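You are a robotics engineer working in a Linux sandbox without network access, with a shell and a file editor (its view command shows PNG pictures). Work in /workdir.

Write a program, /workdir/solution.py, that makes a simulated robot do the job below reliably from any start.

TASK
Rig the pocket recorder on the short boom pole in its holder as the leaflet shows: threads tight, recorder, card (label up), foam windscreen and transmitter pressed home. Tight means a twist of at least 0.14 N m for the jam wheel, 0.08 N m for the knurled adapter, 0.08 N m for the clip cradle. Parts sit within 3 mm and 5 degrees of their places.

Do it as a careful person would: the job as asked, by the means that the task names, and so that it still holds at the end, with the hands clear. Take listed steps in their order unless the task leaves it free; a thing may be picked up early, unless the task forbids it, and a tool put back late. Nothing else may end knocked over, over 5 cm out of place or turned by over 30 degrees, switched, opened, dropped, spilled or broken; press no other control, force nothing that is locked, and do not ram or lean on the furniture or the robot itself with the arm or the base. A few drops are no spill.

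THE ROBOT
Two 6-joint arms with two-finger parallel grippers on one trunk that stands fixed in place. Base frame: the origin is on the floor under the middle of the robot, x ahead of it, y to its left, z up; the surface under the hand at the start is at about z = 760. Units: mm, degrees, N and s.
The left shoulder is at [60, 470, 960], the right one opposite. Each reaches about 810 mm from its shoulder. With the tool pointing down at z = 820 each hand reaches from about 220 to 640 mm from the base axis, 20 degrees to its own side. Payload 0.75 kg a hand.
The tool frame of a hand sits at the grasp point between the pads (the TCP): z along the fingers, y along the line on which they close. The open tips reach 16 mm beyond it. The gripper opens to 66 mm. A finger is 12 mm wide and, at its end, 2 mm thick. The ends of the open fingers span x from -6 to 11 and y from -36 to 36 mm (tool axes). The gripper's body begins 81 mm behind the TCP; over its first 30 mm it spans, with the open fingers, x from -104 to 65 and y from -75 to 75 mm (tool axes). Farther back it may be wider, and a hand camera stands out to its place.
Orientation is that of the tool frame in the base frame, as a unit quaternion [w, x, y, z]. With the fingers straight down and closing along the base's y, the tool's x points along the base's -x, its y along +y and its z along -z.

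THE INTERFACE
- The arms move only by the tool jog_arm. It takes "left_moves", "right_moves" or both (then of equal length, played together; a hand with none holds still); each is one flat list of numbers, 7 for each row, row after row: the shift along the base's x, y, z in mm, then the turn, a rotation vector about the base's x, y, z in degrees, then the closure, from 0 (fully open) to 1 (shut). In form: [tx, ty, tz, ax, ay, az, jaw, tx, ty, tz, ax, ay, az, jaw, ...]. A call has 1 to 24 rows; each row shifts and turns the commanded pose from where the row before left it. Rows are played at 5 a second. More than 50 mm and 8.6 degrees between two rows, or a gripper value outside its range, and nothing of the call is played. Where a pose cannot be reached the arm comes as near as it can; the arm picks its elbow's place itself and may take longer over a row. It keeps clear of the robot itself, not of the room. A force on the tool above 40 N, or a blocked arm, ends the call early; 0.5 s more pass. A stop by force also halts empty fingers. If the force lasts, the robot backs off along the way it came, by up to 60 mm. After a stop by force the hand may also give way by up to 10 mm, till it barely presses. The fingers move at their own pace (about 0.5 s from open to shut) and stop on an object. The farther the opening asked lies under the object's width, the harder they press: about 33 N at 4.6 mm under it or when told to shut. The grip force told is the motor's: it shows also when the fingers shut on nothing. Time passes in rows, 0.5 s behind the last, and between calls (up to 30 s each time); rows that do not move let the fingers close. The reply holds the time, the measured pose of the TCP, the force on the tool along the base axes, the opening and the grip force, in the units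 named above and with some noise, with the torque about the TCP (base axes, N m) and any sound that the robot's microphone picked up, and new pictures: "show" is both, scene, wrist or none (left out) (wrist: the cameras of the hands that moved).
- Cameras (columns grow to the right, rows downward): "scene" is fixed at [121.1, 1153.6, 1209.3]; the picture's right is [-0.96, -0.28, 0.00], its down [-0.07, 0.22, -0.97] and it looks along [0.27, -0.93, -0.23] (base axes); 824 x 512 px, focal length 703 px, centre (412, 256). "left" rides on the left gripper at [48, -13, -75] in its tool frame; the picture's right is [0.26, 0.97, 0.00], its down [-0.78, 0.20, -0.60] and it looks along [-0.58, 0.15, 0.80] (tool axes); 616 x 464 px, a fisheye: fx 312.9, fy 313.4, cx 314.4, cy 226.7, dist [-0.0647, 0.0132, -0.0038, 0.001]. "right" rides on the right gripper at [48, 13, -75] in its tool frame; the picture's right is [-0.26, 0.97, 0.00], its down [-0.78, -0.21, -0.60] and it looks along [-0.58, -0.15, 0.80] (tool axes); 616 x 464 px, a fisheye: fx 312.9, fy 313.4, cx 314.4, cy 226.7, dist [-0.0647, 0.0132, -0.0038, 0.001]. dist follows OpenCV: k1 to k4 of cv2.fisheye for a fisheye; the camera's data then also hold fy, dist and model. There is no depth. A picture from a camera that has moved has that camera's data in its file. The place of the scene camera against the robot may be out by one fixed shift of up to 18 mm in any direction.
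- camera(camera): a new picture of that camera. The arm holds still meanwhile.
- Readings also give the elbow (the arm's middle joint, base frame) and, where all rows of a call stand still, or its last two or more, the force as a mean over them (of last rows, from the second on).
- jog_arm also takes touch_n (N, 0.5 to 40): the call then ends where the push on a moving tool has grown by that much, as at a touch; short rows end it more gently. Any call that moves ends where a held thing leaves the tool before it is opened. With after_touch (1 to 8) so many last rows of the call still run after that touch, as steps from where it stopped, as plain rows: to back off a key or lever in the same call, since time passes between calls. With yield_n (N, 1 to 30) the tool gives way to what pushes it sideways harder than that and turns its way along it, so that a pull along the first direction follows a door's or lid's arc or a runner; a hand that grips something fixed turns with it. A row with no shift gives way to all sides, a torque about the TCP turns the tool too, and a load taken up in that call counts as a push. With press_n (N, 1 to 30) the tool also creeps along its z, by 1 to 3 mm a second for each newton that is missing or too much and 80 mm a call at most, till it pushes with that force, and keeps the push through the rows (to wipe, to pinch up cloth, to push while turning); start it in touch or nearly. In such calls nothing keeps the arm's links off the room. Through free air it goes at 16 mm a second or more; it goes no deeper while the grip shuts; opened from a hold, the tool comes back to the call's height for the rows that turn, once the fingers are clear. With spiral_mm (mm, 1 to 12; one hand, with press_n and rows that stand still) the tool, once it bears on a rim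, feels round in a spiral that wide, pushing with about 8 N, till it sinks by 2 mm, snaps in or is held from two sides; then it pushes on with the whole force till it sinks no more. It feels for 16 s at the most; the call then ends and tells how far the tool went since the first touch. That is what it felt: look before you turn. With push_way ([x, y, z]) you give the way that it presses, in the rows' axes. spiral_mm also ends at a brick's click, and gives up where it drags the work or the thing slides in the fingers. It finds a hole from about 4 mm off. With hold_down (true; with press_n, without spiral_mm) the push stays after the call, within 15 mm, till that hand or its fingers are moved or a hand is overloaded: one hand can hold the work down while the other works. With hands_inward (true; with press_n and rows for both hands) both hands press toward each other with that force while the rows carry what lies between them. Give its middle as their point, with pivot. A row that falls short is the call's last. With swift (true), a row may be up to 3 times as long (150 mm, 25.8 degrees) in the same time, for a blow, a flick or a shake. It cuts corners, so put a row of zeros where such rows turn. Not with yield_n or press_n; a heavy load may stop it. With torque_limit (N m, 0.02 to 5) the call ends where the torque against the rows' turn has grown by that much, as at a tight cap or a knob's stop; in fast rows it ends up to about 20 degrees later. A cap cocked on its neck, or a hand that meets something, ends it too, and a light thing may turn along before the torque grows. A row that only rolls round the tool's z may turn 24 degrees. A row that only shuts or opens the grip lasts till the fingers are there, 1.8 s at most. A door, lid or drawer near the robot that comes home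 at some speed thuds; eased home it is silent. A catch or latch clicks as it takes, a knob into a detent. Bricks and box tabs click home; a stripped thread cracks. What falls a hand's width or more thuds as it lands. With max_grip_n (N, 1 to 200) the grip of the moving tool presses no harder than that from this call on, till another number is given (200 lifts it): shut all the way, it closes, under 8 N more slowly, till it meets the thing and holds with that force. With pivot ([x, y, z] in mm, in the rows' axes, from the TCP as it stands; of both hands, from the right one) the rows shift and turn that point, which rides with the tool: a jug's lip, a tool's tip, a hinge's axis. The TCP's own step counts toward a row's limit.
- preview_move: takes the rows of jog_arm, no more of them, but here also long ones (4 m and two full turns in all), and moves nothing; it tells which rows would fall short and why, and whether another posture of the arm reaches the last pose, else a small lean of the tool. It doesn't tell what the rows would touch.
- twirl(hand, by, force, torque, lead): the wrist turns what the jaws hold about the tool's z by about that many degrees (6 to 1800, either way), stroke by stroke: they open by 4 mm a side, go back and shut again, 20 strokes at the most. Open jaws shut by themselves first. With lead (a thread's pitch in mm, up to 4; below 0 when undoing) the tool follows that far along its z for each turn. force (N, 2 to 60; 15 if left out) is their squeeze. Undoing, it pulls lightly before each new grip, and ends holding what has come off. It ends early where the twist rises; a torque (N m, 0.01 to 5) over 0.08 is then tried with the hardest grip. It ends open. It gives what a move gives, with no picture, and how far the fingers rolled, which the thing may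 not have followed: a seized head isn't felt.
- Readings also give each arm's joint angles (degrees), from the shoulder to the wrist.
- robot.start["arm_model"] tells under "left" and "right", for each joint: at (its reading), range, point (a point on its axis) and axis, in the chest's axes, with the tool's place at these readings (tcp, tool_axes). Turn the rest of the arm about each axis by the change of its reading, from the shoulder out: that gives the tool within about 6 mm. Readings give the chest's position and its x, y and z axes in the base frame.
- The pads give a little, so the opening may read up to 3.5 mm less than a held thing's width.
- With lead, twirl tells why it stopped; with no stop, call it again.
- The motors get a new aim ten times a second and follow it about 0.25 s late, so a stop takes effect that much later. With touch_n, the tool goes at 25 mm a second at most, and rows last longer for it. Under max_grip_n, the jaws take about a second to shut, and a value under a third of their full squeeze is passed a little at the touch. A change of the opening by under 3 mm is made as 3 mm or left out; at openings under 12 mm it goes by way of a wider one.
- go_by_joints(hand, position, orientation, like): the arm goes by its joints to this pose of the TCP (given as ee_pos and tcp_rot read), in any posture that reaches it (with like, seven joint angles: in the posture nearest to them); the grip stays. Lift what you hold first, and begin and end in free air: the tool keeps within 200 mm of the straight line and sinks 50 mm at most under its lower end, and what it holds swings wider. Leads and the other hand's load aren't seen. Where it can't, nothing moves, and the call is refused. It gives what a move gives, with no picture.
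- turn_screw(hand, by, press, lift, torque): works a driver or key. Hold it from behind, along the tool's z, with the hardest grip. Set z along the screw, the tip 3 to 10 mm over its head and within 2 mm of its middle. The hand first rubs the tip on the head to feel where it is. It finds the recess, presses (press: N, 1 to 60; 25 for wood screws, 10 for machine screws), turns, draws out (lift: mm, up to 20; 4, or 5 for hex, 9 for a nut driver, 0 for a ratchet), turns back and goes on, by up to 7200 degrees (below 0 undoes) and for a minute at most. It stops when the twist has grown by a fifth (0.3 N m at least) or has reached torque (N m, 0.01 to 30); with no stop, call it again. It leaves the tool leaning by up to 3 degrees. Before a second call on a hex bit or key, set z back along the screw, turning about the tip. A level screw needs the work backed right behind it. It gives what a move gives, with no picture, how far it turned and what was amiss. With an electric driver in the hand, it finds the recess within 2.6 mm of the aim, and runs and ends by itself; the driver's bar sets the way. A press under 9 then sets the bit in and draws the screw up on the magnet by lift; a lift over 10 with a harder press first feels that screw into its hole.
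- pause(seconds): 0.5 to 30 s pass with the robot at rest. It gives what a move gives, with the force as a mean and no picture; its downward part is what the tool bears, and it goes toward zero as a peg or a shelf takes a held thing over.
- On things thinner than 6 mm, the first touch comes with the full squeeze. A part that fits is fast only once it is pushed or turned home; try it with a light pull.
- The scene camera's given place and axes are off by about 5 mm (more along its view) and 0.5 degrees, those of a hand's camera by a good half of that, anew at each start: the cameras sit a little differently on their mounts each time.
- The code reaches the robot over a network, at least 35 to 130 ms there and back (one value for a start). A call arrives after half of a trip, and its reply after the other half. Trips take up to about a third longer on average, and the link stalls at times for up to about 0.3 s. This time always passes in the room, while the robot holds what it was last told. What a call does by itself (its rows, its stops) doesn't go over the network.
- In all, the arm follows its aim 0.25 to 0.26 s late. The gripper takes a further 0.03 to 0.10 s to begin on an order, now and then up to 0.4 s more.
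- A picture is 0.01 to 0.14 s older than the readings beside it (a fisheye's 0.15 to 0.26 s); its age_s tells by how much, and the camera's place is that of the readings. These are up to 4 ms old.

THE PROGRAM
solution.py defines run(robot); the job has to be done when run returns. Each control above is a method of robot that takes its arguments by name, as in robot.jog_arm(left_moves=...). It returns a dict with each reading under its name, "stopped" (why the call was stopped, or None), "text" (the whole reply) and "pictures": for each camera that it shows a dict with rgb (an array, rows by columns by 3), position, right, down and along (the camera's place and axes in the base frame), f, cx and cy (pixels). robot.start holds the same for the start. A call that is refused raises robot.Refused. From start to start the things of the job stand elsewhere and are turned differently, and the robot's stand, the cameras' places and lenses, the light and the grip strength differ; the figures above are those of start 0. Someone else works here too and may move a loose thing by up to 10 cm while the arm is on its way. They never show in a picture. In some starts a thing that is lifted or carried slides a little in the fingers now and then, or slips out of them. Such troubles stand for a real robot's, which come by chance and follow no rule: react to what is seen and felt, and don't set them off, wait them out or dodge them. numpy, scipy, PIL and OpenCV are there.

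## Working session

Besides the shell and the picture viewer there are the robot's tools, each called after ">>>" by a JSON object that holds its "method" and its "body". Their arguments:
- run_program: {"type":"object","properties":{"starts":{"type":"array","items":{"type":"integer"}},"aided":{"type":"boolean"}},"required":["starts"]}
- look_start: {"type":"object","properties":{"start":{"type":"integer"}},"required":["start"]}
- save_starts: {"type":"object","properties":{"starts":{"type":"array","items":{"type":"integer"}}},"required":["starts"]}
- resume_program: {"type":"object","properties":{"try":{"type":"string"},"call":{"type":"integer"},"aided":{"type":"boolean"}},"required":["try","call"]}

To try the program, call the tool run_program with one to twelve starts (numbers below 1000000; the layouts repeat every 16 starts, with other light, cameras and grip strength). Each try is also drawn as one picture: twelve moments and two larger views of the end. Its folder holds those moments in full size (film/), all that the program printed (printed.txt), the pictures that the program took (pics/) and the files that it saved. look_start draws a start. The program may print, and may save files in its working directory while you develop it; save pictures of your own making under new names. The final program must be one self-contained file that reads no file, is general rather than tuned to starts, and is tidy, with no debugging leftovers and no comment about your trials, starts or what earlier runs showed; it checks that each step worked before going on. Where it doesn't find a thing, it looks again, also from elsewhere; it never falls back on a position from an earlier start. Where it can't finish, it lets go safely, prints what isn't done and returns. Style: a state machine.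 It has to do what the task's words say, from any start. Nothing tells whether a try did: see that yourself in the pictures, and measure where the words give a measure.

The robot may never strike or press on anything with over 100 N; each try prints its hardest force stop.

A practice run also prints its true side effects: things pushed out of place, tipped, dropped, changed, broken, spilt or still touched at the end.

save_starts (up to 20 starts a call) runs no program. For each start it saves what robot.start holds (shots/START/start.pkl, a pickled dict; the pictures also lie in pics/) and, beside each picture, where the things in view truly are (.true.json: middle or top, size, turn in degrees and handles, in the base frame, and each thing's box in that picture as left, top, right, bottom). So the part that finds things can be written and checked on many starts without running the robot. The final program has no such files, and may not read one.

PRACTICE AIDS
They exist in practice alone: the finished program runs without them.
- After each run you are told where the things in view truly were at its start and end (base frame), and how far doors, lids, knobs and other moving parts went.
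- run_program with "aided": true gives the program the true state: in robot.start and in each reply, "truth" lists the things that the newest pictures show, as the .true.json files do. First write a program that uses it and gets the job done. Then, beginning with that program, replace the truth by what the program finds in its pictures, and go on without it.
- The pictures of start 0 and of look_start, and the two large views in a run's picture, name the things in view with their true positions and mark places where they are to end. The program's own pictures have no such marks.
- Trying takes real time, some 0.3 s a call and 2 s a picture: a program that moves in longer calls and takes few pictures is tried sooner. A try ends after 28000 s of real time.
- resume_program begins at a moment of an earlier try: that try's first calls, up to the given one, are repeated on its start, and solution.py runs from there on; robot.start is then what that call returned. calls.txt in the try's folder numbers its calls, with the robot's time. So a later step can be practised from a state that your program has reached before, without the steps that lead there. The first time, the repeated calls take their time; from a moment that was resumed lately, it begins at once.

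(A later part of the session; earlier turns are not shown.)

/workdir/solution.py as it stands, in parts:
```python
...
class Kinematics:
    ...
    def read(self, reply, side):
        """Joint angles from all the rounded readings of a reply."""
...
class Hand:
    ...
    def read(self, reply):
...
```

```bash
cd /workdir; cat src/60_bench.py src/90_machine.py
```

```text
# ----------------------------------------------------------------------------------------------------------------------
# Moving about over the board, and looking at it
# ----------------------------------------------------------------------------------------------------------------------
SIGHT = unit([-0.25, 0.0, 0.97])


def tool_turns(azimuth, lean, spin):
    """Tool orientations that point down, leaned toward an azimuth; without spin the camera is on the near side."""
    return about(2, azimuth) @ about(1, 180.0 - np.asarray(lean, float)) @ about(2, spin)


def spaced(waypoints, kinematics, step):
    """Postures along straight joint moves, no more than `step` mm apart at the tool."""
    path = []
    for first, second in zip(waypoints, waypoints[1:]):
        probe = kinematics.forward(first + np.linspace(0, 1, 9)[:, None] * (second - first))
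        moves = small_steps(probe[:-1], probe[1:])
        length = 8 * max(norm(moves[:, :3]).max(), 5.6 * norm(moves[:, 3:]).max(), 0.45 * np.abs(second - first).max())
        count = int(length / step) + 1
        path += list(first + np.arange(1, count + 1)[:, None] / count * (second - first))


class Bench:
    """The board with what is known to lie on it, and the two hands. One hand works while the other is parked."""

    def __init__(self, robot):
        self.board = find_board(robot.start)
        self.hands = {side: Hand(robot, side, self.board) for side in ("right", "left")}
        self.parts = {}
        self.fixtures = boxes_at(np.eye(4), [((-150, 150), (-450, 450), (0, 40)), ((20, 150), (-80, 420), (0, 105))])
        self.random = np.random.default_rng(0)
        self.out = {"right", "left"}

    def boxes(self, *without):
        boxes = surroundings(self.board) + self.fixtures
        for name, frame in self.parts.items():
            if name not in without:
                boxes = boxes + boxes_at(frame, BOUNDS[name])
        return boxes

    def balls(self, hand, jaw=None):
        balls = hand_balls(max(hand.gap, jaw or 0.0))
        return np.vstack([balls, load_balls(hand.load, hand.seat)]) if hand.load else balls

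    def route(self, hand, goal, jaw=None):
        """Waypoints to a posture: straight if there is room, else the shortest detour overhead that is found."""
        calibration, balls, boxes = hand.calibration, self.balls(hand, jaw), self.boxes()
        ends = calibration.modelled(np.array([hand.q, goal]), calibration.terms)
        tight = room_for(ends, balls, boxes)

        def spare(waypoints):
            frames = calibration.modelled(spaced(waypoints, hand.kinematics, 12.0), calibration.terms)
            away = norm(frames[:, None, :3, 3] - ends[:, :3, 3])
            return (room_for(frames, balls, boxes) - np.minimum(28.0, (0.8 * tight - 1.0 + 0.2 * away).min(axis=1))).min()

        def lifted(index, height):
            shift = height * np.r_[self.random.normal((-0.3, 0.0), 0.35), 1.0]
            q = calibration.joints(shifted(ends[index], shift))
            return np.clip(q, *(hand.kinematics.limits + (5.0, -5.0)).T)

        options = [[hand.q, goal]]
        for height in np.repeat((25.0, 50.0, 80.0, 120.0, 170.0), 4):
            first, second = lifted(0, height), lifted(1, height)
            options += [[hand.q, first, goal], [hand.q, second, goal], [hand.q, first, second, goal]]
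        best = (-1e3, None)
        for waypoints in options:
            if len(waypoints) > 2 and (np.ptp(np.array(waypoints)[:, 3::2], axis=0)
                                       > np.abs(goal - hand.q)[3::2] + 90.0).any():
                continue
            if len(waypoints) == 2 or hand.kinematics.slack(np.array(waypoints[1:-1])).min() > -5.0:
                best = max(best, (spare(waypoints), waypoints), key=lambda option: option[0])
                if best[0] >= 0.0:
                    break
        if best[0] < -8.0:
            raise Trouble("no free way")
        return best[1]

    def travel(self, hand, goal, jaw=None):
        """Go to a posture through free air, with the other hand out of the way."""
        for side in self.out - {hand.side}:
            self.park(self.hands[side])
        self.out = {hand.side}
        self.go(hand, goal, jaw)

    def go(self, hand, goal, jaw=None):
        path = spaced(self.route(hand, goal, jaw), hand.kinematics, 40.0)
        before = np.vstack([hand.q, path])[-2]
        if not hand.follow(np.vstack([path[:-1], before + np.array([[0.6], [0.9], [1.0]]) * (goal - before)]), jaw):
            raise Trouble("the %s arm was stopped: %s" % (hand.side, hand.stopped))

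    def park(self, hand):
        outward = 1.0 if hand.side == "left" else -1.0
        self.go(hand, hand.kinematics.backward(pose((330.0, 560.0 * outward, 1030.0), tool_turns(0.0, 0.0, 0.0))))

    def viewpoint(self, hand, target, distance, elevation=60.0, unlike=(), toward=None, without=()):
        """A posture that shows a point between the fingers, seen from about that elevation or along `toward`."""
        count = 1500
        turns = tool_turns(self.random.uniform(-180, 180, count), 85.0 * np.sqrt(self.random.uniform(0, 1, count)),
                           self.random.uniform(-180, 180, count))
        sights = turns @ SIGHT
        eyes = target - distance * sights
        frames = pose(eyes - turns @ hand.calibration.mount[:3, 3], turns)
        q = hand.calibration.joints(frames)
        if toward is None:
            cost = np.abs(np.degrees(np.arcsin(-sights[:, 2])) - elevation)
        else:
            cost = np.degrees(np.arccos(np.clip(sights @ unit(toward), -1.0, 1.0)))
        cost = cost + 0.08 * np.abs(q - hand.q).max(axis=1) + 0.04 * np.abs(q[:, 3::2]).max(axis=1)
        for eye in unlike:
            cost += np.maximum(0.0, 40.0 - np.degrees(np.arccos(np.clip(sights @ unit(target - eye), -1.0, 1.0))))
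        good = np.flatnonzero((hand.kinematics.slack(q) > 4.0) & (q[:, 4] > 20.0))
        good = good[room_for(frames[good], self.balls(hand), self.boxes()) > 22.0]
        if not len(good):
            return None, 1e3
        lines = target - sights[good, None] * np.linspace(15.0, distance, 20)[:, None]
        cost[good] += 60.0 * (clearance(lines, 0.0, self.boxes(*without)) < 2.0)
        best = good[np.argmin(cost[good])]
        return q[best], cost[best]

    def view(self, target, distance, hand=None, cells=0, **wishes):
        """A picture of a point, by the given hand or else by the one that is better placed."""
        for _ in range(3):
            choices = []
            for other in [hand] if hand else self.hands.values():
                q, cost = self.viewpoint(other, np.asarray(target, float), distance, **wishes)
                choices.append((cost + 15.0 * (other.side not in self.out), other, q))
            _, chosen, q = min(choices, key=lambda choice: choice[0])
            if q is None:
                distance *= 1.2
                continue
            try:
                self.travel(chosen, q)
                return chosen.look(cells)
            except Lost:
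                raise
            except Trouble as trouble:
                print("on the way to a view: %s" % trouble)
        raise Trouble("no place to look from")

    def anchor(self, hand):
        """Tie an arm to the board with a picture of the board's corner on its side."""
        end = 1.0 if hand.side == "left" else -1.0
        for x, y, distance in ((-60, 340, 270), (-90, 360, 240), (0, 330, 300), (-100, 300, 270), (40, 360, 250)):
            picture = self.view((x, y * end, 0.0), distance, hand, cells=4, elevation=80.0)
            if picture.located:
                hand.find_fingers(picture)
                return picture
        raise Trouble("the board's grid was not recognised")

    def survey(self):
        """Pictures of the whole board from both hands."""
        pictures = []
        for side, end in (("left", 1.0), ("right", -1.0)):
            hand = self.hands[side]
            if not hand.calibration.sightings:
                pictures.append(self.anchor(hand))
            middle = np.clip(-self.board[1], -100.0, 100.0)
            for x, share in ((30, 0.0), (-50, 0.25), (0, 0.5), (-50, 0.75), (10, 1.0)):
                y = 370.0 * end + share * (middle - 370.0 * end)
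                pictures.append(self.view((x, y, 0.0), 260.0, hand, elevation=68.0,
                                          unlike=[picture.frame[:3, 3] for picture in pictures[-1:]]))
                if pictures[-1].located and len(hand.calibration.seats) < 4:
                    hand.find_fingers(pictures[-1])
        return [picture for picture in pictures if picture.located]

    def covers(self, *without):
        return [(SHAPES[name], frame) for name, frame in self.parts.items() if name not in without]

    def take_stock(self):
        """Find the holder, the parts and the wooden blocks."""
        pictures = self.survey()
        holder = find_holder(pictures)
        note('holder', holder.frame[:3, 3], round(holder.quality, 2), len(pictures))
        if holder.quality < 0.2:
            raise Trouble("the pole's holder was not found")
        self.parts = {"holder": holder.frame, "stud": flat(*holder.frame[:2, 3], 0.0, 0.0)}
        for name in ("wheel", "transmitter", "cradle", "recorder", "foam", "adapter", "card"):
            fit = search(name, pictures, self.covers())
            note('stock', name, fit and (fit.frame[:3, 3], round(fit.merit, 2)))
            if fit and fit.merit > 0.3:
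                self.parts[name] = fit.frame
        self.fixtures = find_blocks(pictures, self.covers())

    def views(self, target, distance, count=2, earlier=(), **wishes):
        """Pictures of a point from different sides."""
        pictures = list(earlier)
        for _ in range(count):
            pictures.append(self.view(target, distance, unlike=[picture.frame[:3, 3] for picture in pictures], **wishes))
        return pictures

    def find(self, name):
        """Look for a loose part: where it was last, then round that place, then all over the board."""
        def found(pictures, near=None, radius=1e3):
            fit = search(name, pictures, self.covers(name), near, radius)
            note('find', name, radius, fit and (fit.frame[:3, 3], round(yaw_of(fit.frame)), round(tilt_of(fit.frame)), round(fit.merit, 2)))
            if fit and fit.merit > 0.3:
                self.parts[name] = squared_up(name, fit.frame)
            return fit and fit.merit > 0.3

        for _ in range(3):
            if name in self.parts:
                spot = apply(self.parts[name], middle_of(name))
                pictures = self.views(spot, 175.0, without=(name,))
                if found(pictures, spot, 35.0):
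                    return self.find_front(name)
                if found(self.views(spot, 290.0, 3, pictures, elevation=70.0, without=(name,)), spot, 200.0):
                    continue
                del self.parts[name]
            found(self.survey())
        raise Trouble("the %s was not found" % name)

    def find_front(self, name):
        """The outlines of foam and card do not tell where the mouth and the label are: look at one side for them."""
        if name not in FRONTS:
            return
        spot, facing = FRONTS[name]
        for _ in range(4):
            frame = self.parts[name]
            picture = self.view(apply(frame, spot), 150.0, toward=-frame[:3, :3] @ facing - 0.8 * EZ, without=(name,))
            fit = Fit([picture], SHAPES[name][:1], frame, lying_spread(frame, 1.5, 3.0), covers=self.covers(name))
            if shows_front(name, picture, fit.frame):
                return
            self.parts[name] = swung(frame, apply(frame, middle_of(name)), 180.0 * frame[:3, :3] @ np.cross(facing, EX))
        raise Trouble("the front of the %s was not seen" % name)
# ----------------------------------------------------------------------------------------------------------------------
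# The state machine
# ----------------------------------------------------------------------------------------------------------------------
# State: (action, its arguments, the next state, the state to go back to if the part is not where it was put).
STATES = {
    "find the parts": (Rigger.take_stock, (), "start the wheel", None),
    "start the wheel": (Rigger.start_thread, ("wheel",), "tighten the wheel", None),
    "tighten the wheel": (Rigger.run_down, ("wheel",), "start the adapter", "start the wheel"),
    "start the adapter": (Rigger.start_thread, ("adapter",), "tighten the adapter", None),
    "tighten the adapter": (Rigger.run_down, ("adapter",), "start the cradle", "start the adapter"),
    "start the cradle": (Rigger.start_thread, ("cradle",), "tighten the cradle", None),
    "tighten the cradle": (Rigger.tighten_cradle, (), "set in the recorder", "start the cradle"),
    "set in the recorder": (Rigger.insert, ("recorder",), "press the recorder home", None),
    "press the recorder home": (Rigger.press_home, ("recorder",), "set in the card", "set in the recorder"),
    "set in the card": (Rigger.insert, ("card",), "press the card home", None),
    "press the card home": (Rigger.press_home, ("card",), "keep the rig tight", "set in the card"),
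    "keep the rig tight": (Rigger.keep_tight, (False,), "set on the foam", "set in the recorder"),
    "set on the foam": (Rigger.insert, ("foam",), "press the foam home", None),
    "press the foam home": (Rigger.press_home, ("foam",), "set in the transmitter", "set on the foam"),
    "set in the transmitter": (Rigger.insert, ("transmitter",), "press the transmitter home", None),
    "press the transmitter home": (Rigger.press_home, ("transmitter",), "leave the rig tight", "set in the transmitter"),
    "leave the rig tight": (Rigger.keep_tight, (True,), None, "set in the recorder"),
}
TRIES = 6


def work(rigger, state):
    """Go through the states; a state that fails is tried again. Gives the state that could not be done, if any."""
    failures = dict.fromkeys(STATES, 0)
    while state:
        action, arguments, following, earlier = STATES[state]
        enter_state(rigger, state)
        try:
            action(rigger, *arguments)
            state = following
        except Trouble as trouble:
            print("%s: %s" % (state, trouble))
            note('TROUBLE', CALLS[0], state, trouble)
            failures[state] += 1
            rigger.let_go(keep=failures[state] % 2 == 1 and failures[state] < TRIES and not isinstance(trouble, Slid))
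            if failures[state] == TRIES:
                return state
            if isinstance(trouble, Lost) and earlier:
                state = earlier
    return None


def run(robot):
    rigger = Rigger(robot)
    stuck = work(rigger, "find the parts")
    rigger.clear_hands()
    print("Not done: " + ", ".join(list(STATES)[list(STATES).index(stuck):]) if stuck else "The recorder is rigged.")
```

```bash
cd /workdir; cat src/70_handling.py
```

```text
# ----------------------------------------------------------------------------------------------------------------------
# Taking parts, and setting them down where another grip is needed
# ----------------------------------------------------------------------------------------------------------------------
PAD, TIP = 4.0, 15.5
CAMERA_PLACE = (48.0, 0.0, -75.0)
SQUEEZES = {"foam": 15.0}
# How far a part may shift and turn in the fingers before it has to be taken anew.
SLIDES = {"card": (np.inf, np.inf), "foam": (10.0, 20.0)}


def pinches(point, turns, bite):
    """Tool frames with the pads at a point and the finger tips `bite` mm beyond it."""
    pad = np.stack(np.broadcast_arrays(PAD, 0.0, TIP - np.asarray(bite, float)), axis=-1)
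    return pose(point - (turns @ pad[..., None])[..., 0], turns)


def ring_grips(turns, low, high):
    """Grips round an upright cylinder between two heights, with the finger tips just over the lower one."""
    upright, sideways = np.abs(turns[..., 2, 2]), np.abs(turns[..., 2, 0])
    height = np.minimum(high - 2.0, low + 1.2 + 5.0 * upright + 5.0 * sideways)
    bite = np.maximum((height - low - 1.2 - 5.0 * sideways) / upright, 1.5)
    return pinches(np.multiply.outer(height, EZ), turns, bite)


def grips(name):
    """The ways to hold a part, as tool frames in the part's axes, and how much each is worse than the best."""
    def family(azimuths, leans):
        azimuth, lean, spin = corners(azimuths, leans, (0.0, 180.0)).T
        return tool_turns(azimuth, lean, spin), np.abs(lean)

    if name == "wheel":
        turns, lean = family(np.arange(0, 360, 15), np.arange(0, 50, 8))
        return ring_grips(turns, 0.0, WHEEL_HEIGHT), lean / 45.0
    if name == "adapter":
        turns, lean = map(np.concatenate, zip(family(np.arange(0, 360, 30), (0, 10, 20, 30, 40)),
                                              family((-90, 90), np.r_[44:60:3, 60:140:10])))
        return pinches(9.0 * EZ, turns, 6.0), np.maximum(lean / 60.0, (lean - 45.0) / 8.0)
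    if name == "cradle":
        turns, lean = family((90, -90), np.arange(0, 62, 4))
        return pinches((0.0, -22.0, 27.0), turns, 5.0), lean / 45.0
    if name == "recorder":
        turns, lean = family((90, -90), np.arange(0, 50, 4))
        return pinches((0.0, -3.0, 18.0), turns, 8.0), lean / 45.0
    if name == "card":
        turns, lean = family((0, 180), np.arange(0, 50, 4))
        return pinches((0.0, 0.0, 28.0), turns, 3.0), lean / 40.0
    turns, lean = family((-90, 90), np.arange(36, 140, 4))
    if name == "foam":
        return pinches((0.0, 0.0, 27.0), turns, 7.0), np.abs(lean - 75.0) / 60.0
    tools = pinches((0.0, 0.0, 36.0), turns, 3.0)
    plug_hidden = np.clip((10.0 - apply(tools, [CAMERA_PLACE])[:, 0, 2]) / 25.0, 0.0, None)
    return tools, np.abs(lean - 70.0) / 60.0 + plug_hidden


def jaw_for(name):
    return min(OPEN, WIDTHS[name] + 16.0)


class Handler(Bench):
    def __init__(self, robot):
        super().__init__(robot)
        self.holds, self.slides = {}, dict.fromkeys(WIDTHS, 0)

    def ease(self, hand, tools, jaw, boxes):
        """How comfortably a hand passes through rows of tool frames (... x steps x 4 x 4): -inf if it cannot."""
        q = hand.calibration.joints(tools)
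        slack = hand.kinematics.slack(q).min(axis=-1)
        good = (slack > 3.0) & (np.abs(np.diff(q, axis=-2)).max(axis=(-1, -2)) < 60.0)
        ease = np.full(slack.shape, -np.inf)
        if good.any():
            balls = hand_balls(jaw)
            balls[:, 3] += np.clip((TIP - balls[:, 2] - 10.0) / 12.0, 0.0, 6.0)
            room = room_for(tools[good], balls, boxes[1:]).min(axis=-1) - 1.5
            floor = room_for(tools[good], balls, boxes[:1]).min(axis=-1)
            elbow, wrist = q[good][..., 2].min(axis=-1) - hand.kinematics.crank, q[good][..., 4].min(axis=-1)
            ease[good] = np.where((room > 0.0) & (floor > 0.0), np.minimum(slack[good] / 12.0, 1.5) + np.minimum(room / 6.0, 1.0)
                                  + np.minimum(wrist / 40.0, 0.7) - np.maximum(0.0, 45.0 - elbow) / 15.0, -np.inf)
        return ease

    def ease_of_taking(self, hand, name, frames, tools):
        """The same for taking a part from places (or leaving it there) by each of several grips."""
        at = frames[..., None, :, :] @ tools
        steps = np.stack([at @ pose((0.0, 0.0, -50.0)), at, shifted(at, (0.0, 0.0, 35.0))], axis=-3)
        ease = self.ease(hand, steps, jaw_for(name), self.boxes(name))
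        return np.where(np.abs(at[..., 2, 1]) < 0.1, ease - (1.0 + at[..., 2, 2]), -np.inf)

    def free_places(self, name, count):
        """Frames in which a part could rest on the open board."""
        reach = norm(solid_points(name) - middle_of(name)).max()
        places = self.random.uniform(-1.0, 1.0, (3000, 2)) * (BOARD_HALF - 0.7 * reach - 10.0)
        room = clearance(np.c_[places, np.full(len(places), 6.0)][:, None], 0.0, self.boxes(name)[1:])
        places = places[room > reach + 14.0][:count]
        ups = [up for up in UPS[name][:1 + (name == "adapter")]]
        return np.array([resting(name, ups[index % len(ups)], place, self.random.uniform(-180.0, 180.0))
                         for index, place in enumerate(places)])

    def plan(self, name, ways, without=()):
        """How to get a part along one of several ways (frames x steps): (hand, grip, way, None) if one grip will do,
        else (hand, grip, None, place) to set it down first."""
        tools, cost = grips(name)
        boxes = self.boxes(name, *without)
        at_goal, taking, best = {}, {}, (-np.inf, None)
        for side, hand in self.hands.items():
            at_goal[side] = self.ease(hand, ways[None] @ tools[:, None, None], WIDTHS[name] + 8.0, boxes) - cost[:, None]
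            taking[side] = self.ease_of_taking(hand, name, self.parts[name], tools)
            total = at_goal[side] + taking[side][:, None]
            grip, way = np.unravel_index(total.argmax(), total.shape)
            if total[grip, way] > best[0]:
                best = (total[grip, way], (hand, tools[grip], ways[way], None))
        if best[0] > 3.5:
            return best[1]
        places = self.free_places(name, 260)
        onward, central = np.full(len(places), -np.inf), np.zeros(len(places))
        for side, hand in self.hands.items():
            useful = np.argsort(-at_goal[side].max(axis=1))[:min(60, np.isfinite(at_goal[side].max(axis=1)).sum())]
            if len(useful):
                ease = self.ease_of_taking(hand, name, places, tools[useful]) + at_goal[side].max(axis=1)[useful]
                onward = np.maximum(onward, ease.max(axis=1))
        if np.isfinite(onward).any():
            central = -0.01 * norm(places[:, :3, 3] - places[onward.argmax(), :3, 3])
        for side, hand in self.hands.items():
            useful = np.argsort(-taking[side])[:min(60, np.isfinite(taking[side]).sum())]
            if len(useful):
                ease = self.ease_of_taking(hand, name, places, tools[useful]) + taking[side][useful]
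                total = np.where(np.isfinite(onward), onward - 1.8, central - 20.0)[:, None] + 0.25 * (ease - 6.0)
                place, grip = np.unravel_index(total.argmax(), total.shape)
                if total[place, grip] > best[0]:
                    best = (total[place, grip], (hand, tools[useful[grip]], None, places[place]))
        if best[1] is None:
            raise Trouble("no grip reaches the " + name)
        return best[1]

    def refit(self, name, pictures, shift=3.0, yaw=6.0):
        """Correct the place of a lying part from new pictures. False if it is not there."""
        guess = self.parts[name]
        fit = Fit(pictures, SHAPES[name], guess, lying_spread(guess, shift, yaw), (14, 10, 7, 5, 3, 2, 2), self.covers(name))
        note('refit', name, step_to(guess, fit.frame), round(fit.quality, 2), round(fit.seen, 2))
        if fit.quality < 0.35 or fit.seen < 0.3:
            return False
        self.parts[name] = squared_up(name, fit.frame)
        return True

    def inspect(self, hand, carried=False):
        """Look how the load sits in the fingers; a large change is believed only if it fits clearly better.
        A load that has been `carried` may have slid far."""
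        def fit_from(seat, shift, angle, reaches):
            return Fit([picture], pieces, picture.tool @ seat,
                       loose_in_world(seat, (shift, 0.5, shift), (angle / 3.5, angle, angle / 3.5), pad), reaches, covers)

        def support(seat):
            edges = Edges(picture, pieces, picture.tool @ seat, 8)
            return edges.strength.sum() / (edges.count + 30.0) if edges.count else 0.0

        def slid(seat, since):
            change = seat @ inverse(since)
            return norm(apply(change, pad) - pad), norm(turn_of(change[:3, :3]))

        def merit(fit):
            return fit.quality - np.dot(slid(inverse(picture.tool) @ fit.frame, before), (0.002, 0.0015))

        def better(fit, seats, margin):
            other = max((fit_from(seat, 3.0, 6.0, (14, 9, 6, 4, 3, 2, 2)) for seat in seats), key=merit)
            note('   tight/wide', round(fit.quality, 2), round(other.quality, 2), round(other.seen, 2), step_to(fit.frame, other.frame))
            return other if merit(other) > merit(fit) + margin and other.seen > 0.5 * fit.seen else fit

        picture, name, before, pad = hand.look(), hand.load, hand.seat, np.array([PAD, 0.0, 10.0])
        pieces = held_pieces(name, hand.gap, unit(apply(inverse(before), hand.calibration.mount[:3, 3]) - middle_of(name)))
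        covers = self.covers("holder", "stud", "wheel", "adapter") if name in ("card", "transmitter") else ()
        fit = fit_from(before, 1.0, 2.2, (5, 3, 2, 2))
        fit = better(fit, [shifted(before, shift) for shift in 4.0 * np.array([0 * EX, EX, -EX, EZ, -EZ])], 0.07)
        if carried and fit.quality < 0.55:
            angles = np.arange(-24, 25, 12) if name == "foam" else np.arange(-60, 61, 12)
            seats = [shifted(swung(before, pad, angle * EY), (x, 0.0, z))
                     for x, z, angle in corners(np.arange(-12, 13, 4), np.arange(-8, 17, 4), angles)]
            fit = better(fit, sorted(seats, key=support)[-12:], 0.09 + 0.04 * self.slides[name])
        note('inspect', name, step_to(before, inverse(picture.tool) @ fit.frame), round(fit.quality, 2), round(fit.seen, 2), hand.gap, off_truth(self, name, fit.frame))
        if fit.quality > 0.25:
            hand.seat = inverse(picture.tool) @ fit.frame
        if carried and np.any(np.array(slid(hand.seat, inverse(self.holds[name][1]))) > SLIDES.get(name, (6.0, 12.0))):
            self.slides[name] += 1
            raise Slid("the %s has slid in the fingers" % name)
        return picture

    def take(self, hand, name, grip):
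        """Close the fingers on a part where a last picture shows it."""
        self.travel(hand, hand.calibration.joints(self.parts[name] @ grip @ pose((0.0, 0.0, -50.0))), OPEN)
        if not self.refit(name, [hand.look()]):
            raise Trouble("the %s is no longer where it was" % name)
        goal, pad = self.parts[name] @ grip, np.array([PAD, 0.0, TIP - 5.0])
        near = goal @ pose((0.0, 0.0, -22.0))
        hand.slide(near, jaw=jaw_for(name))
        hand.settle(near, pad, goal[:3, 1], across=3.0, along=1.2)
        hand.slide(goal, 5.0)
        hand.settle(goal, pad, EZ, across=1.6, along=1.0)
        note('take', name, hand.miss(goal, pad), hand.force)
        if norm(hand.miss(goal, pad)[:3]) > 5.0:
            raise Trouble("the fingers did not get round the " + name)
        hand.grip(0.0, SQUEEZES.get(name, 200.0))
        if not hand.holds(name):
            raise Trouble("the fingers missed the " + name)
        hand.load, hand.seat = name, inverse(hand.tool) @ self.parts.pop(name)
        hand.seat[1, 3] = inverse(grip)[1, 3]
        self.holds[name] = hand, grip

    def release(self, hand, back=45.0):
        name = hand.load
        hand.relax()
        self.parts[name], hand.load = squared_up(name, hand.tool @ hand.seat), None
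        hand.grip(min(OPEN, WIDTHS[name] + 12.0))
        self.withdraw(hand, back)

    def withdraw(self, hand, back=45.0):
        """Draw the open fingers back along themselves, or as near to that as the wrist allows."""
        tool = hand.tool
        paths = [hand.line(shifted(tool, length * unit(rise * EZ - tool[:3, 2])))
                 for length in (back, 0.6 * back) for rise in (0.0, 0.6, 2.0)]
        slacks = np.array([hand.kinematics.slack(path).min() for path in paths])
        hand.follow(paths[np.argmax(np.minimum(slacks, 0.0))])

    def set_down(self, hand, place):
        self.travel(hand, hand.calibration.joints(shifted(place, (0.0, 0.0, 25.0)) @ inverse(hand.seat)))
        self.inspect(hand)
        hand.slide(shifted(place, (0.0, 0.0, -0.8)) @ inverse(hand.seat), 4.0, free=False)
        self.release(hand)

    def fetch(self, name, ways, without=()):
        """Get a part into a hand that can take it along one of the ways. Gives that hand and way."""
        hand = self.holds[name][0] if name in self.holds else None
        if hand and hand.load == name:
            ease = self.ease(hand, ways @ inverse(hand.seat), WIDTHS[name] + 8.0, self.boxes(name, *without))
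            return hand, ways[ease.argmax()]
        for _ in range(5):
            self.find(name)
            hand, grip, way, place = self.plan(name, ways, without)
            note('plan', name, hand.side, 'grip', grip[:3, 2], grip[:3, 0], 'relay' if way is None else 'direct', None if place is None else (place[:3, 3], round(yaw_of(place)), round(tilt_of(place))))
            self.take(hand, name, grip)
            hand.slide(shifted(hand.tool, (0.0, 0.0, 35.0)), 7.0)
            self.inspect(hand, carried=True)
            if way is not None:
                return hand, way
            self.set_down(hand, place)
        raise Trouble("found no good grip on the " + name)

    def let_go(self, keep):
        """After trouble: set down what is held, unless it is to be kept, and bring the open hand into free air."""
        for side in list(self.out):
            hand = self.hands[side]
            try:
                if hand.load and hand.holds(hand.load):
                    if keep:
                        continue
                    self.put_away(hand)
            except Trouble as trouble:
                print("while setting down: %s" % trouble)
            width = max(hand.gap, WIDTHS.get(hand.load, 0.0))
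            if hand.load:
                self.parts[hand.load], hand.load = resting(hand.load, UPS[hand.load][0], hand.part[:2, 3], 0.0), None
            try:
                hand.relax()
                hand.grip(min(OPEN, width + 12.0))
                self.withdraw(hand)
                hand.grip(OPEN)
            except Trouble as trouble:
                print("while letting go: %s" % trouble)

    def clear_hands(self):
        for side in list(self.out):
            try:
                self.park(self.hands[side])
            except Trouble:
                self.withdraw(self.hands[side], 60.0)

    def put_away(self, hand):
        """Set the load down close by, as near to its resting attitude as the hand can bring it."""
        name, best = hand.load, (-np.inf, None)
        free = self.free_places(name, 300)
        for angle in (0.0, 12.0, -12.0, 25.0, -25.0, 40.0, -40.0):
            places = free @ swung(np.eye(4), middle_of(name), angle * hand.seat[1, :3])
            places[:, 2, 3] -= apply(places, solid_points(name))[..., 2].min(axis=1)
            ease = self.ease_of_taking(hand, name, places, inverse(hand.seat)[None])[:, 0]
            score = ease - 0.004 * norm(places[:, :3, 3] - hand.part[:3, 3]) - abs(angle) / 8.0
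            best = max(best, (score.max(), places[score.argmax()]), key=lambda option: option[0])
        if best[1] is None:
            raise Trouble("no place for the " + name)
        self.set_down(hand, best[1])
```

```bash
cd /workdir; cat src/80_rigging.py; cat dev/build.py dev/s.sh dev/n.sh dev/x.py dev/rec.py
```

```text
# ----------------------------------------------------------------------------------------------------------------------
# The threads
# ----------------------------------------------------------------------------------------------------------------------
class Thread:
    """Heights of a part's lower face: on the screw's end, where the thread begins, and when it is tight."""

    def __init__(self, rim, home, turns, pitch):
        self.rim, self.home, self.pitch = rim, home, pitch
        self.entry = home + turns * pitch


ADAPTER_HOME = STUD_SHOULDER + WHEEL_HEIGHT
THREADS = {"wheel": Thread(STUD_TOP, STUD_SHOULDER, 4, 1.59),
           "adapter": Thread(STUD_TOP, ADAPTER_HOME, 3, 1.59),
           "cradle": Thread(ADAPTER_HOME + ADAPTER_HEIGHT + 0.3, ADAPTER_HOME + ADAPTER_BODY, 4, 1.27)}
TWISTS = {"wheel": 0.25, "adapter": 0.12}
CRADLE_YAW, LEAD_IN, FIRST_TURN, STROKE_STEP = 180.0, 7.0, 60.0, 7.5
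CRANK_SPOT, CRANK_BITE, CRANK_FORCE = np.array([35.0, -37.0, CRADLE_FLOOR + 15.0]), 7.0, 14.5


class Screwer(Handler):
    def __init__(self, robot):
        super().__init__(robot)
        self.to_turn, self.stop_yaw = {}, CRADLE_YAW

    def on_stud(self, height, yaw=0.0, offset=(0.0, 0.0)):
        return flat(*(self.parts["stud"][:2, 3] + offset), height, yaw)

    def fit_near(self, pictures, pieces, frame, spread, covers=()):
        """A fit from the expected place; if that is poor, the best of fits from other places and turns."""
        fit = Fit(pictures, pieces, frame, spread, (14, 10, 7, 5, 3, 2, 2), covers)
        if fit.quality < 0.45:
            guesses = [shifted(frame, shift) for shift in corners(np.arange(-24, 25, 8), np.arange(-24, 25, 8), (0,))]
            guesses += [swung(frame, self.parts["stud"][:3, 3], yaw * EZ) for yaw in range(10, 360, 10)]
            other = max((Fit(pictures, pieces, guess, spread, (14, 10, 7, 5, 3, 2, 2), covers) for guess in guesses),
                        key=lambda other: other.quality)
            if other.quality > fit.quality + 0.1:
                return other
        return fit

    def move_stud(self, place):
        shift = np.r_[place[:2], 0.0] - self.on_stud(0.0)[:3, 3]
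        for name in ("holder", "stud", *self.to_turn):
            self.parts[name] = shifted(self.parts[name], shift)

    def fit_stack(self, pictures, below, covers=()):
        """A fit of the stud with the parts that are tight on it."""
        pieces = SHAPES["stud"][1::2] if "adapter" in below else SHAPES["stud"]
        for name in below:
            pieces = pieces + moved(SHAPES[name], pose(THREADS[name].home * EZ))
        return self.fit_near(pictures, pieces, self.on_stud(0.0), loose((3.0, 3.0, 0.5), (0.1, 0.1, 0.5)), covers)

    def measure_stud(self, below):
        """Find the stud's axis from close by."""
        pictures = []
        for _ in range(3):
            pictures = self.views(self.on_stud(98.0)[:3, 3], 140.0, 2, pictures, elevation=35.0, without=("stud", *below))
            fit = self.fit_stack(pictures, below)
            note('stud', fit.frame[:3, 3], round(fit.quality, 2))
            if fit.quality > 0.3:
                return self.move_stud(fit.frame[:3, 3])
        raise Trouble("the stud was not seen")

    def start_thread(self, name):
        """Set a part on the screw's end and turn it till a light pull shows that it has caught."""
        thread = THREADS[name]
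        self.to_turn.pop(name, None)
        below = list(THREADS)[:list(THREADS).index(name)]
        self.measure_stud(below)
        steps = ((thread.rim + 25.0, 0.0), (thread.rim, 0.0), (thread.entry, FIRST_TURN / 2), (thread.entry, FIRST_TURN))
        yaws = [CRADLE_YAW + LEAD_IN] if name == "cradle" else np.arange(0.0, 360.0, 15.0)
        hand, way = self.fetch(name, np.array([[self.on_stud(z, yaw - turned) for z, turned in steps] for yaw in yaws]))

        def at(height, turned=0.0, offset=(0.0, 0.0)):
            return self.on_stud(height, yaw_of(way[0]) - turned, offset) @ inverse(hand.seat)

        first = max(thread.entry, thread.rim - 2.5)
        self.travel(hand, hand.calibration.joints(at(thread.rim + 18.0)))
        for attempt in range(6):
            offset = self.random.normal(0.0, 0.3 * attempt, 2)
            self.inspect(hand, carried=True)
            hand.slide(at(thread.rim + 6.0), 4.0)
            hand.settle(at(thread.rim + 3.5, 0.0, offset), hand.seat[:3, 3], across=0.5, along=1.5)
            sh(hand, 'over')
            for circles in ((), (2.4,), (2.4, 3.6)):
                hand.plunge(at(first - 1.5, 0.0, offset), hand.seat[:3, 3], -EZ, circles)
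                self.inspect(hand)
                sh(hand, 'plunged')
                if hand.part[2, 3] < (first + 1.0 if circles else thread.rim - 2.5):
                    break
            offset = hand.part[:2, 3] - self.parts["stud"][:2, 3]
            if hand.part[2, 3] < thread.rim + 0.3 and norm(offset) < 4.0:
                for _ in range(4 * (first > thread.entry)):
                    hand.push(at(thread.entry, 0.0, offset), hand.seat[:3, 3], -EZ, 1.0, lead=3.0)
                    sh(hand, 'sunk')
                    if hand.part[2, 3] < thread.entry + 1.0:
                        break
                low = max(thread.entry, hand.part[2, 3] - 2.0) - 1.5
                turning = [at(low, turned, offset) for turned in np.r_[0.0, np.linspace(0.0, FIRST_TURN, 11)]]
                hand.follow(hand.joints(np.array(turning)), free=False, strain=hand.strain(hand.seat[:3, 3], -2.5 * EZ))
                sh(hand, 'turned')
                low = hand.part[2, 3]
                hand.plunge(shifted(hand.tool, 7.0 * EZ), hand.seat[:3, 3], EZ)
                self.inspect(hand)
                sh(hand, 'pulled')
                if hand.part[2, 3] < min(low + 3.0, thread.entry + 3.5):
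                    self.move_stud(self.on_stud(0.0, 0.0, 0.5 * offset)[:3, 3])
                    self.to_turn[name] = 360.0 * (thread.entry - thread.home) / thread.pitch - FIRST_TURN
                    self.release(hand)
                    self.parts[name] = self.on_stud(thread.entry, yaw_of(self.parts[name]))
                    return
            hand.slide(shifted(hand.tool, (thread.rim + 10.0 - hand.part[2, 3]) * EZ), 4.0)
            hand.slide(at(thread.rim + 12.0))
        raise Trouble("the %s did not catch its thread" % name)

    def measure_height(self, name):
        """Look at a part on the stud from the side, and tell how far it stands over its seat."""
        frame, pictures = self.parts[name], []
        for _ in range(2):
            pictures = self.views(apply(frame, middle_of(name)), 150.0, 2, pictures, elevation=35.0,
                                  without=("stud", *THREADS))
            fit = self.fit_near(pictures, SHAPES[name], frame, loose(3.0, (0.3, 0.3, 8.0)))
            note('height', name, fit.frame[:3, 3], round(yaw_of(fit.frame), 1), round(fit.quality, 2))
            if fit.quality > 0.3:
                self.move_stud(fit.frame[:3, 3])
                self.parts[name] = flat(*fit.frame[:3, 3], yaw_of(fit.frame))
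                return fit.frame[2, 3] - THREADS[name].home
        raise Lost("the %s was not seen on the stud" % name)

    def sweep(self, name):
        """The hand and the tool frames of the best clockwise stroke round a part that is down on the stud."""
        azimuths = -STROKE_STEP * np.arange(48 + 20)
        boxes, best = self.boxes(name, "stud"), (-np.inf, None, None)
        centre = self.on_stud(THREADS[name].home)
        for hand in self.hands.values():
            for lean, spin, _ in corners(np.arange(0, 56, 5), (0, 180), (0,)):
                turns = tool_turns(azimuths, lean, spin)
                tools = centre @ (pinches(4.6 * EZ, turns, 6.5) if name == "wheel" else ring_grips(turns, 1.5, ADAPTER_BODY))
                ease = self.ease(hand, np.stack([tools[:-1], tools[1:]], axis=1), WIDTHS[name] + 13.0, boxes)
                q = hand.calibration.joints(tools)
                ease[np.abs(np.diff(q, axis=0)).max(axis=1) > 20.0] = -np.inf
                for count in (20, 16, 12, 8, 6):
                    worst = np.lib.stride_tricks.sliding_window_view(ease, count).min(axis=1)
                    for first in np.argsort(-worst)[:6]:
                        score = worst[first] + 0.1 * count - lean / 30.0
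                        entry = np.array([tools[first] @ pose((0.0, 0.0, -40.0)), tools[first]])
                        if score > best[0] and np.isfinite(self.ease(hand, entry[None], OPEN, boxes)[0]):
                            best = (score, hand, tools[first:first + count + 1])
        if best[1] is None:
            raise Trouble("no hand can turn the " + name)
        return best[1:]

    def stroke(self, hand, name, tools, friction):
        """Turn the gripped part along a stroke, in short steps where its seat may be near. True once it is tight."""
        index = firm = 0
        while index < len(tools) - 1:
            part = tools[index + 1:index + (7 if self.to_turn[name] > 150.0 and not firm else 2)]
            if not hand.follow(hand.joints(part), free=False) or not hand.holds(name):
                raise Trouble("the fingers lost the " + name)
            index, self.to_turn[name] = index + len(part), self.to_turn[name] - STROKE_STEP * len(part)
            if hand.twist - friction > TWISTS[name]:
                hand.wait(3)
            firm = firm + 1 if hand.twist - friction > TWISTS[name] else 0
            TW.append(hand.twist - friction)
            if firm == (1 if name == "wheel" else 3):
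                return True
        return False

    def run_down(self, name):
        """Turn wheel or adapter stroke by stroke, till it stands a twist well over the one asked."""
        thread, pad, wide = THREADS[name], np.array([PAD, 0.0, 10.0]), WIDTHS[name] + 13.0
        self.measure_height(name)
        hand, stroke = self.sweep(name)

        def tools():
            rise = thread.pitch * max(0.0, self.to_turn[name]) / 360.0
            return shifted(stroke, rise * (1.0 if name == "wheel" else 0.5) * EZ)

        note('sweep', name, hand.side, len(stroke) - 1, 'lean', round(180 - tilt_of(stroke[0])))
        self.travel(hand, hand.calibration.joints(tools()[0] @ pose((0.0, 0.0, -40.0))), wide)
        hand.look()
        hand.slide(tools()[0], 6.0)
        friction = []
        for part in np.array_split(tools()[1:], 6):
            hand.follow(hand.joints(part))
            friction.append(hand.twist)
        note('friction', np.array2string(np.array(friction), precision=2))
        tight = False
        while not tight:
            if self.to_turn[name] < -720.0:
                self.to_turn[name] = 0.0
                raise Trouble("the %s did not come tight" % name)
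            hand.follow(hand.joints(tools()[-2::-1]))
            hand.settle(tools()[0], pad, across=1.0, along=1.2)
            hand.grip(0.0, 13.0 if name == "wheel" else 200.0)
            tight = self.stroke(hand, name, tools(), np.median(friction))
            note('stroke', CALLS[0], round(self.to_turn[name]), (100 * np.array(TW)).round().astype(int), hand.gap, TW.clear())
            hand.relax()
            hand.grip(wide)
        self.parts[name] = self.on_stud(thread.home)
        self.withdraw(hand)
        if self.measure_height(name) > 1.3:
            raise Trouble("the %s is not down on its seat" % name)

    def crank_grip(self, riders):
        """The hand and its orientation with which the shut finger tips best go round the stud."""
        azimuth, lean, spin = corners(np.arange(-90, 91, 15), np.arange(0, 51, 5), (0, 180)).T
        turns = tool_turns(azimuth, lean, spin)
        spots = [apply(self.on_stud(THREADS["cradle"].entry, yaw), CRANK_SPOT) for yaw in range(0, 360, 30)]
        tools = pinches(np.array(spots + [spots[-1] + 30.0 * EZ]), turns[:, None], CRANK_BITE)
        boxes = self.boxes("stud", *THREADS, *riders)
        scores = {side: self.ease(hand, tools, 0.0, boxes) - lean / 20.0 - spin / 900.0 for side, hand in self.hands.items()}
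        side = max(scores, key=lambda side: scores[side].max())
        if not np.isfinite(scores[side].max()):
            raise Trouble("no hand can turn the cradle")
        return self.hands[side], turns[scores[side].argmax()]

    def cradle_to_turn(self):
        """The count of what the cradle has still to turn, corrected by how it was last seen."""
        self.to_turn["cradle"] += wrap(yaw_of(self.parts["cradle"]) - self.stop_yaw - self.to_turn["cradle"])
        return self.to_turn["cradle"]

    def crank(self, riders):
        """Drive the cradle round with the shut finger tips against the outside of a wing, till it stands a firm push."""
        def place(left):
            return self.on_stud(thread.home + thread.pitch * max(0.0, left) / 360.0, self.stop_yaw + left)

        def at(left, shift=np.zeros(3)):
            return pinches(apply(place(left), CRANK_SPOT + shift), rotation, CRANK_BITE)

        thread, tip = THREADS["cradle"], np.array([PAD, 0.0, TIP - CRANK_BITE])
        hand, rotation = self.crank_grip(riders)
        left, outward = self.cradle_to_turn() + 40.0, unit(CRANK_SPOT * (1, 1, 0))
        note('crank', hand.side, 'lean', round(180 - tilt_of(pose(rotation=rotation))), 'left', left)
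        self.travel(hand, hand.calibration.joints(at(left, 30.0 * EZ)), 0.0)
        hand.look()
        hand.settle(at(left, 18.0 * EZ), tip, across=1.5)
        hand.slide(at(left), 5.0)
        force, crept, trim = 2.0, 0.0, np.zeros(3)
        while force <= CRANK_FORCE:
            if left < -500.0:
                raise Lost("the cradle did not come tight")
            ahead = left - np.array([0.5, 1.0]) * (12.0 if force == 2.0 else 2.0)
            push = -force * about(2, self.stop_yaw + ahead + 15.0)[:, :, 0]
            hand.follow(hand.joints(np.array([at(angle, trim) for angle in ahead])), free=False, rest=int(force > 2.0),
                        strain=hand.strain(tip, push))
            spot = apply(inverse(place(left)) @ hand.tool, tip)
            gone = math.degrees(np.angle(complex(*CRANK_SPOT[:2]) / complex(*spot[:2])))
            missed = (norm(CRANK_SPOT[:2]) - norm(spot[:2])) * outward + (CRANK_SPOT[2] - spot[2]) * EZ
            trim = np.clip(0.8 * trim + 0.4 * missed, -3.0, 3.0)
            if force > 2.0 or gone < 3.0 or norm(missed) > 3.5: note('crank', CALLS[0], round(left), round(gone, 1), force, round(missed @ outward, 1), round(missed[2], 1), hand.force)
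            left, crept = left - gone, crept + gone
            self.to_turn["cradle"] = min(left, self.to_turn["cradle"])
            if gone > (3.0 if force == 2.0 else 6.0) or crept > 15.0:
                force, crept = 2.0, 0.0
            elif force == 2.0 or gone < 1.5:
                force += 2.5
        hand.relax()
        hand.slide(at(left + 20.0), 4.0)
        hand.slide(shifted(hand.tool, 30.0 * EZ))
        change = place(self.to_turn["cradle"]) @ inverse(self.parts["cradle"])
        for name in riders:
            self.parts[name] = change @ self.parts[name]

    def tighten_cradle(self):
        """The cradle is tight when it stands the push after all its turns, down on the adapter."""
        self.measure_height("cradle")
        self.crank(("cradle",))
        height, left = self.measure_height("cradle"), self.cradle_to_turn()
        if height > 3.0 or (left > 20.0 and (height > 0.8 or abs(wrap(left)) > 20.0)):
            raise Trouble("the cradle is not at its stop")
        self.stop_yaw, self.to_turn["cradle"] = yaw_of(self.parts["cradle"]), 0.0
        self.parts["cradle"][2, 3] = THREADS["cradle"].home
import glob,sys,base64,zlib
parts=[open(f).read() for f in sorted(glob.glob('/workdir/src/*.py'))]
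for f in sys.argv[1:]:
    if ':' in f:
        run,call=f.split(':'); d=glob.glob(f'/workdir/runs/{run}*')[0]
        parts.append('RESUMED_AT=%s\nSTATE=%r'%(call,base64.b64encode(zlib.compress(open(f'{d}/state_{call}.pkl','rb').read())).decode()))
    else: parts.append(open(f).read())
open('/workdir/solution.py','w').write('\n\n\n'.join(p.strip('\n') for p in parts)+'\n')
#!/bin/bash
# summary of a run: states with call numbers, troubles, stops
for d in /workdir/runs/${1}_*; do echo "== $(basename $d) $(grep -c CHECKPOINT $d/notes.txt) states; last: $(grep CHECKPOINT $d/notes.txt | tail -1 | cut -c12-)"; grep -e TROUBLE -e '^   call' -e Error $d/notes.txt | grep -v "None \['heard: snap'\]" | sed 's/(the readings.*//; s/; the commanded.*//' | cut -c1-${2:-150} | head -${3:-12}; done
#!/bin/bash
grep -v -e '^look.*True' -e tight/ $(ls -d /workdir/runs/${1:-}* | tail -1)/notes.txt | sed 's/np.float64//g;s/None//;s/  */ /g;s/ spin.*gap/ gap/' | cut -c1-${2:-150}
def tr(robot, name, cam='right'):
    r = robot.camera(camera=cam)
    for t in r['truth']:
        if t['name'] in [NAMES.get(n, n) for n in name.split()]:
            note('   TRUE', t['name'], t['centre'], t['yaw'], t['tilt'])


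NAMES = {'wheel': 'jam wheel', 'adapter': 'knurled adapter', 'cradle': 'clip cradle', 'recorder': 'pocket recorder', 'card': 'recorder card',
         'foam': 'foam windscreen', 'transmitter': 'plug-in transmitter', 'pole': 'short boom pole'}


def sh(h, tag):
    note(tag, 'c', CALLS[0], 'part', (h.tool @ h.seat)[:3, 3], 'tilt %.1f' % tilt_of(h.tool @ h.seat), 'yaw %.1f' % yaw_of(h.tool @ h.seat), 'F', h.force, 'spin %.2f' % (h.moment @ h.tool[:3, 2]), 'Mz %.2f' % h.moment[2], 'gap', h.gap)


def rel(B, h, tag):
    note(tag, CALLS[0], step_to(B.home(h.load), h.part), 'F', h.force, h.gap)
import pickle, time, traceback
LOG = []
_out = open('notes.txt', 'w')
np.set_printoptions(linewidth=200, suppress=True, precision=1)


def note(*a):
    print(*a, file=_out, flush=True)


_look = Hand.look


def _logged_look(self, cells=0):
    guess = self.tool @ self.calibration.mount
    p = _look(self, cells)
    LOG.append(dict(side=self.side, rgb=p.rgb, lens=dict(f=p.focal[0], fy=p.focal[1], cx=p.centre[0], cy=p.centre[1], dist=p.dist),
                    frame=p.frame, tool=p.tool, located=p.located, gap=self.gap, gain=self.gain, q=self.q, load=self.load, seat=self.seat,
                    call=CALLS[0], time=self.time, truth=self.robot.last.get('truth')))
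    note('look', len(LOG) - 1, 'call', CALLS[0], self.side, p.located, small_steps(guess, p.frame))
    return p


Hand.look = _logged_look
CALLS = [0]


class Counted:
    def __init__(self, robot):
        self.robot, self.start, self.Refused = robot, robot.start, robot.Refused

    def __getattr__(self, name):
        def call(**k):
            CALLS[0] += 1
            r = getattr(self.robot, name)(**k)
            self.__dict__['last'] = r
            t = [l for l in r['text'].split('\n') if not (l.startswith(('time', 'left_', 'right_', 'chest', 'stops so')) or 'joints allow' in l)]
            if name != 'camera' and (t or r.get('stopped')):
                note('   call', CALLS[0], name, r.get('stopped'), t)
            return r
        return call


def off_truth(B, name, frame):
    """fitted middle minus true centre, fitted and true tilt"""
    for t in LOG[-1].get('truth') or []:
        if t['name'] == NAMES[name]:
            pts = apply(frame, solid_points(name))
            return 'TRUTH %s tilt %d/%d' % (apply(frame, middle_of(name)) + TRUE_BOARD(ROBOT[0]) - t['centre'], tilt_of(frame), t['tilt'])
    return ''


def dump():
    for e in LOG:
        if not isinstance(e['rgb'], bytes):
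            e['rgb'] = cv2.imencode('.png', e['rgb'])[1].tobytes()
    pickle.dump(LOG, open('log.pkl', 'wb'))
    pickle.dump(READS, open('reads.pkl', 'wb'))


_run = run


def experiment(robot):
    ROBOT.append(robot)
    if 'STATE' in globals():
        B = restore(robot, STATE)
        B.__class__ = Rigger
        print('stuck', work(B, B.extra['state']))
        for side in list(B.out): B.park(B.hands[side])
    else:
        _run(robot)


ROBOT, TW = [], []


def enter_state(B, state):
    B.extra = dict(state=state)
    if CALLS[0] and 'truth' in ROBOT[0].start:
        r = ROBOT[0].camera(camera=list(B.out)[0])
        for t in r.get('truth', []):
            if t['name'] in [NAMES[k] for k in NAMES if k in PREVIOUS[0] or (k == 'adapter' and 'tighten the cradle' == PREVIOUS[0]) or (k == 'cradle' and 'press' in PREVIOUS[0])]: note('   TRUE', t['name'], t['centre'], t['yaw'], t['tilt'])
    PREVIOUS[0] = state
    checkpoint(B, state + ' t=%d' % max(h.time for h in B.hands.values()))


PREVIOUS = ['']


def run(robot):
    try:
        experiment(Counted(robot))
    except Exception:
        note(traceback.format_exc())
        print(traceback.format_exc()[-600:])
    dump()


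def state_of(B):
    return dict(board=B.board, parts=B.parts, fixtures=B.fixtures, out=B.out, to_turn=B.to_turn, fitted=B.fitted, pressed=B.pressed, pops=B.pops, slides=B.slides, stop_yaw=B.stop_yaw, holds={k: (h.side, g) for k, (h, g) in B.holds.items()}, extra=getattr(B, 'extra', {}),
                hands={s: {k: v for k, v in h.__dict__.items() if k not in ('robot', 'reply', 'calibration', 'kinematics')}
                       | dict(cal={k: v for k, v in h.calibration.__dict__.items() if k != 'kinematics'}, kin=h.kinematics.__dict__)
                       for s, h in B.hands.items()})


def checkpoint(B, tag=''):
    pickle.dump(state_of(B), open('state_%d.pkl' % CALLS[0], 'wb'))
    note('CHECKPOINT', CALLS[0], tag)


def restore(robot, text):
    import base64, zlib
    s = pickle.loads(zlib.decompress(base64.b64decode(text)))
    B = Bench.__new__(Bench)
    B.board, B.parts, B.fixtures, B.out, B.extra = s['board'], s['parts'], s['fixtures'], s['out'], s['extra']
    B.random, B.hands, B.pictures = np.random.default_rng(1), {}, []
    for side, d in s['hands'].items():
        h = B.hands[side] = Hand.__new__(Hand)
        h.kinematics = Kinematics.__new__(Kinematics)
        h.kinematics.__dict__.update(d.pop('kin'))
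        h.calibration = Calibration.__new__(Calibration)
        h.calibration.__dict__.update(d.pop('cal'), kinematics=h.kinematics)
        h.__dict__.update(d, robot=robot)
    CALLS[0] = RESUMED_AT
    B.to_turn = s.get('to_turn', {'wheel': 1380.0})
    B.fitted, B.slides, B.stop_yaw = s.get('fitted', set()), s['slides'], s['stop_yaw']
    B.pressed, B.pops = s['pressed'], s['pops']
    B.holds = {k: (B.hands[side], g) for k, (side, g) in s.get('holds', {}).items()}
    return B


def true_of(robot, B, name):
    for t in robot.camera(camera='scene').get('truth', []):
        if name in t['name']:
            return np.array(t['centre']) - TRUE_BOARD(robot), t['yaw'], t['tilt']


def TRUE_BOARD(robot, keep=[]):
    if not keep:
        for t in robot.start['truth']:
            if t['name'] == 'work board':
                keep.append(np.array([t['centre'][0], t['centre'][1], 771.0]))
    return keep[0]


READS = []
_send = Hand.send


def _logged_send(self, *a, **k):
    r = _send(self, *a, **k)
    READS.append(dict(side=self.side, call=CALLS[0], q=self.q, aim=self.aim, force=self.force, moment=self.moment, gap=self.gap))
    return r


Hand.send = _logged_send
```

```bash
cd /workdir/dev; python build.py rec.py x.py; python -c "import ast;ast.parse(open('/workdir/solution.py').read())"
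```

```text
(no output)
```

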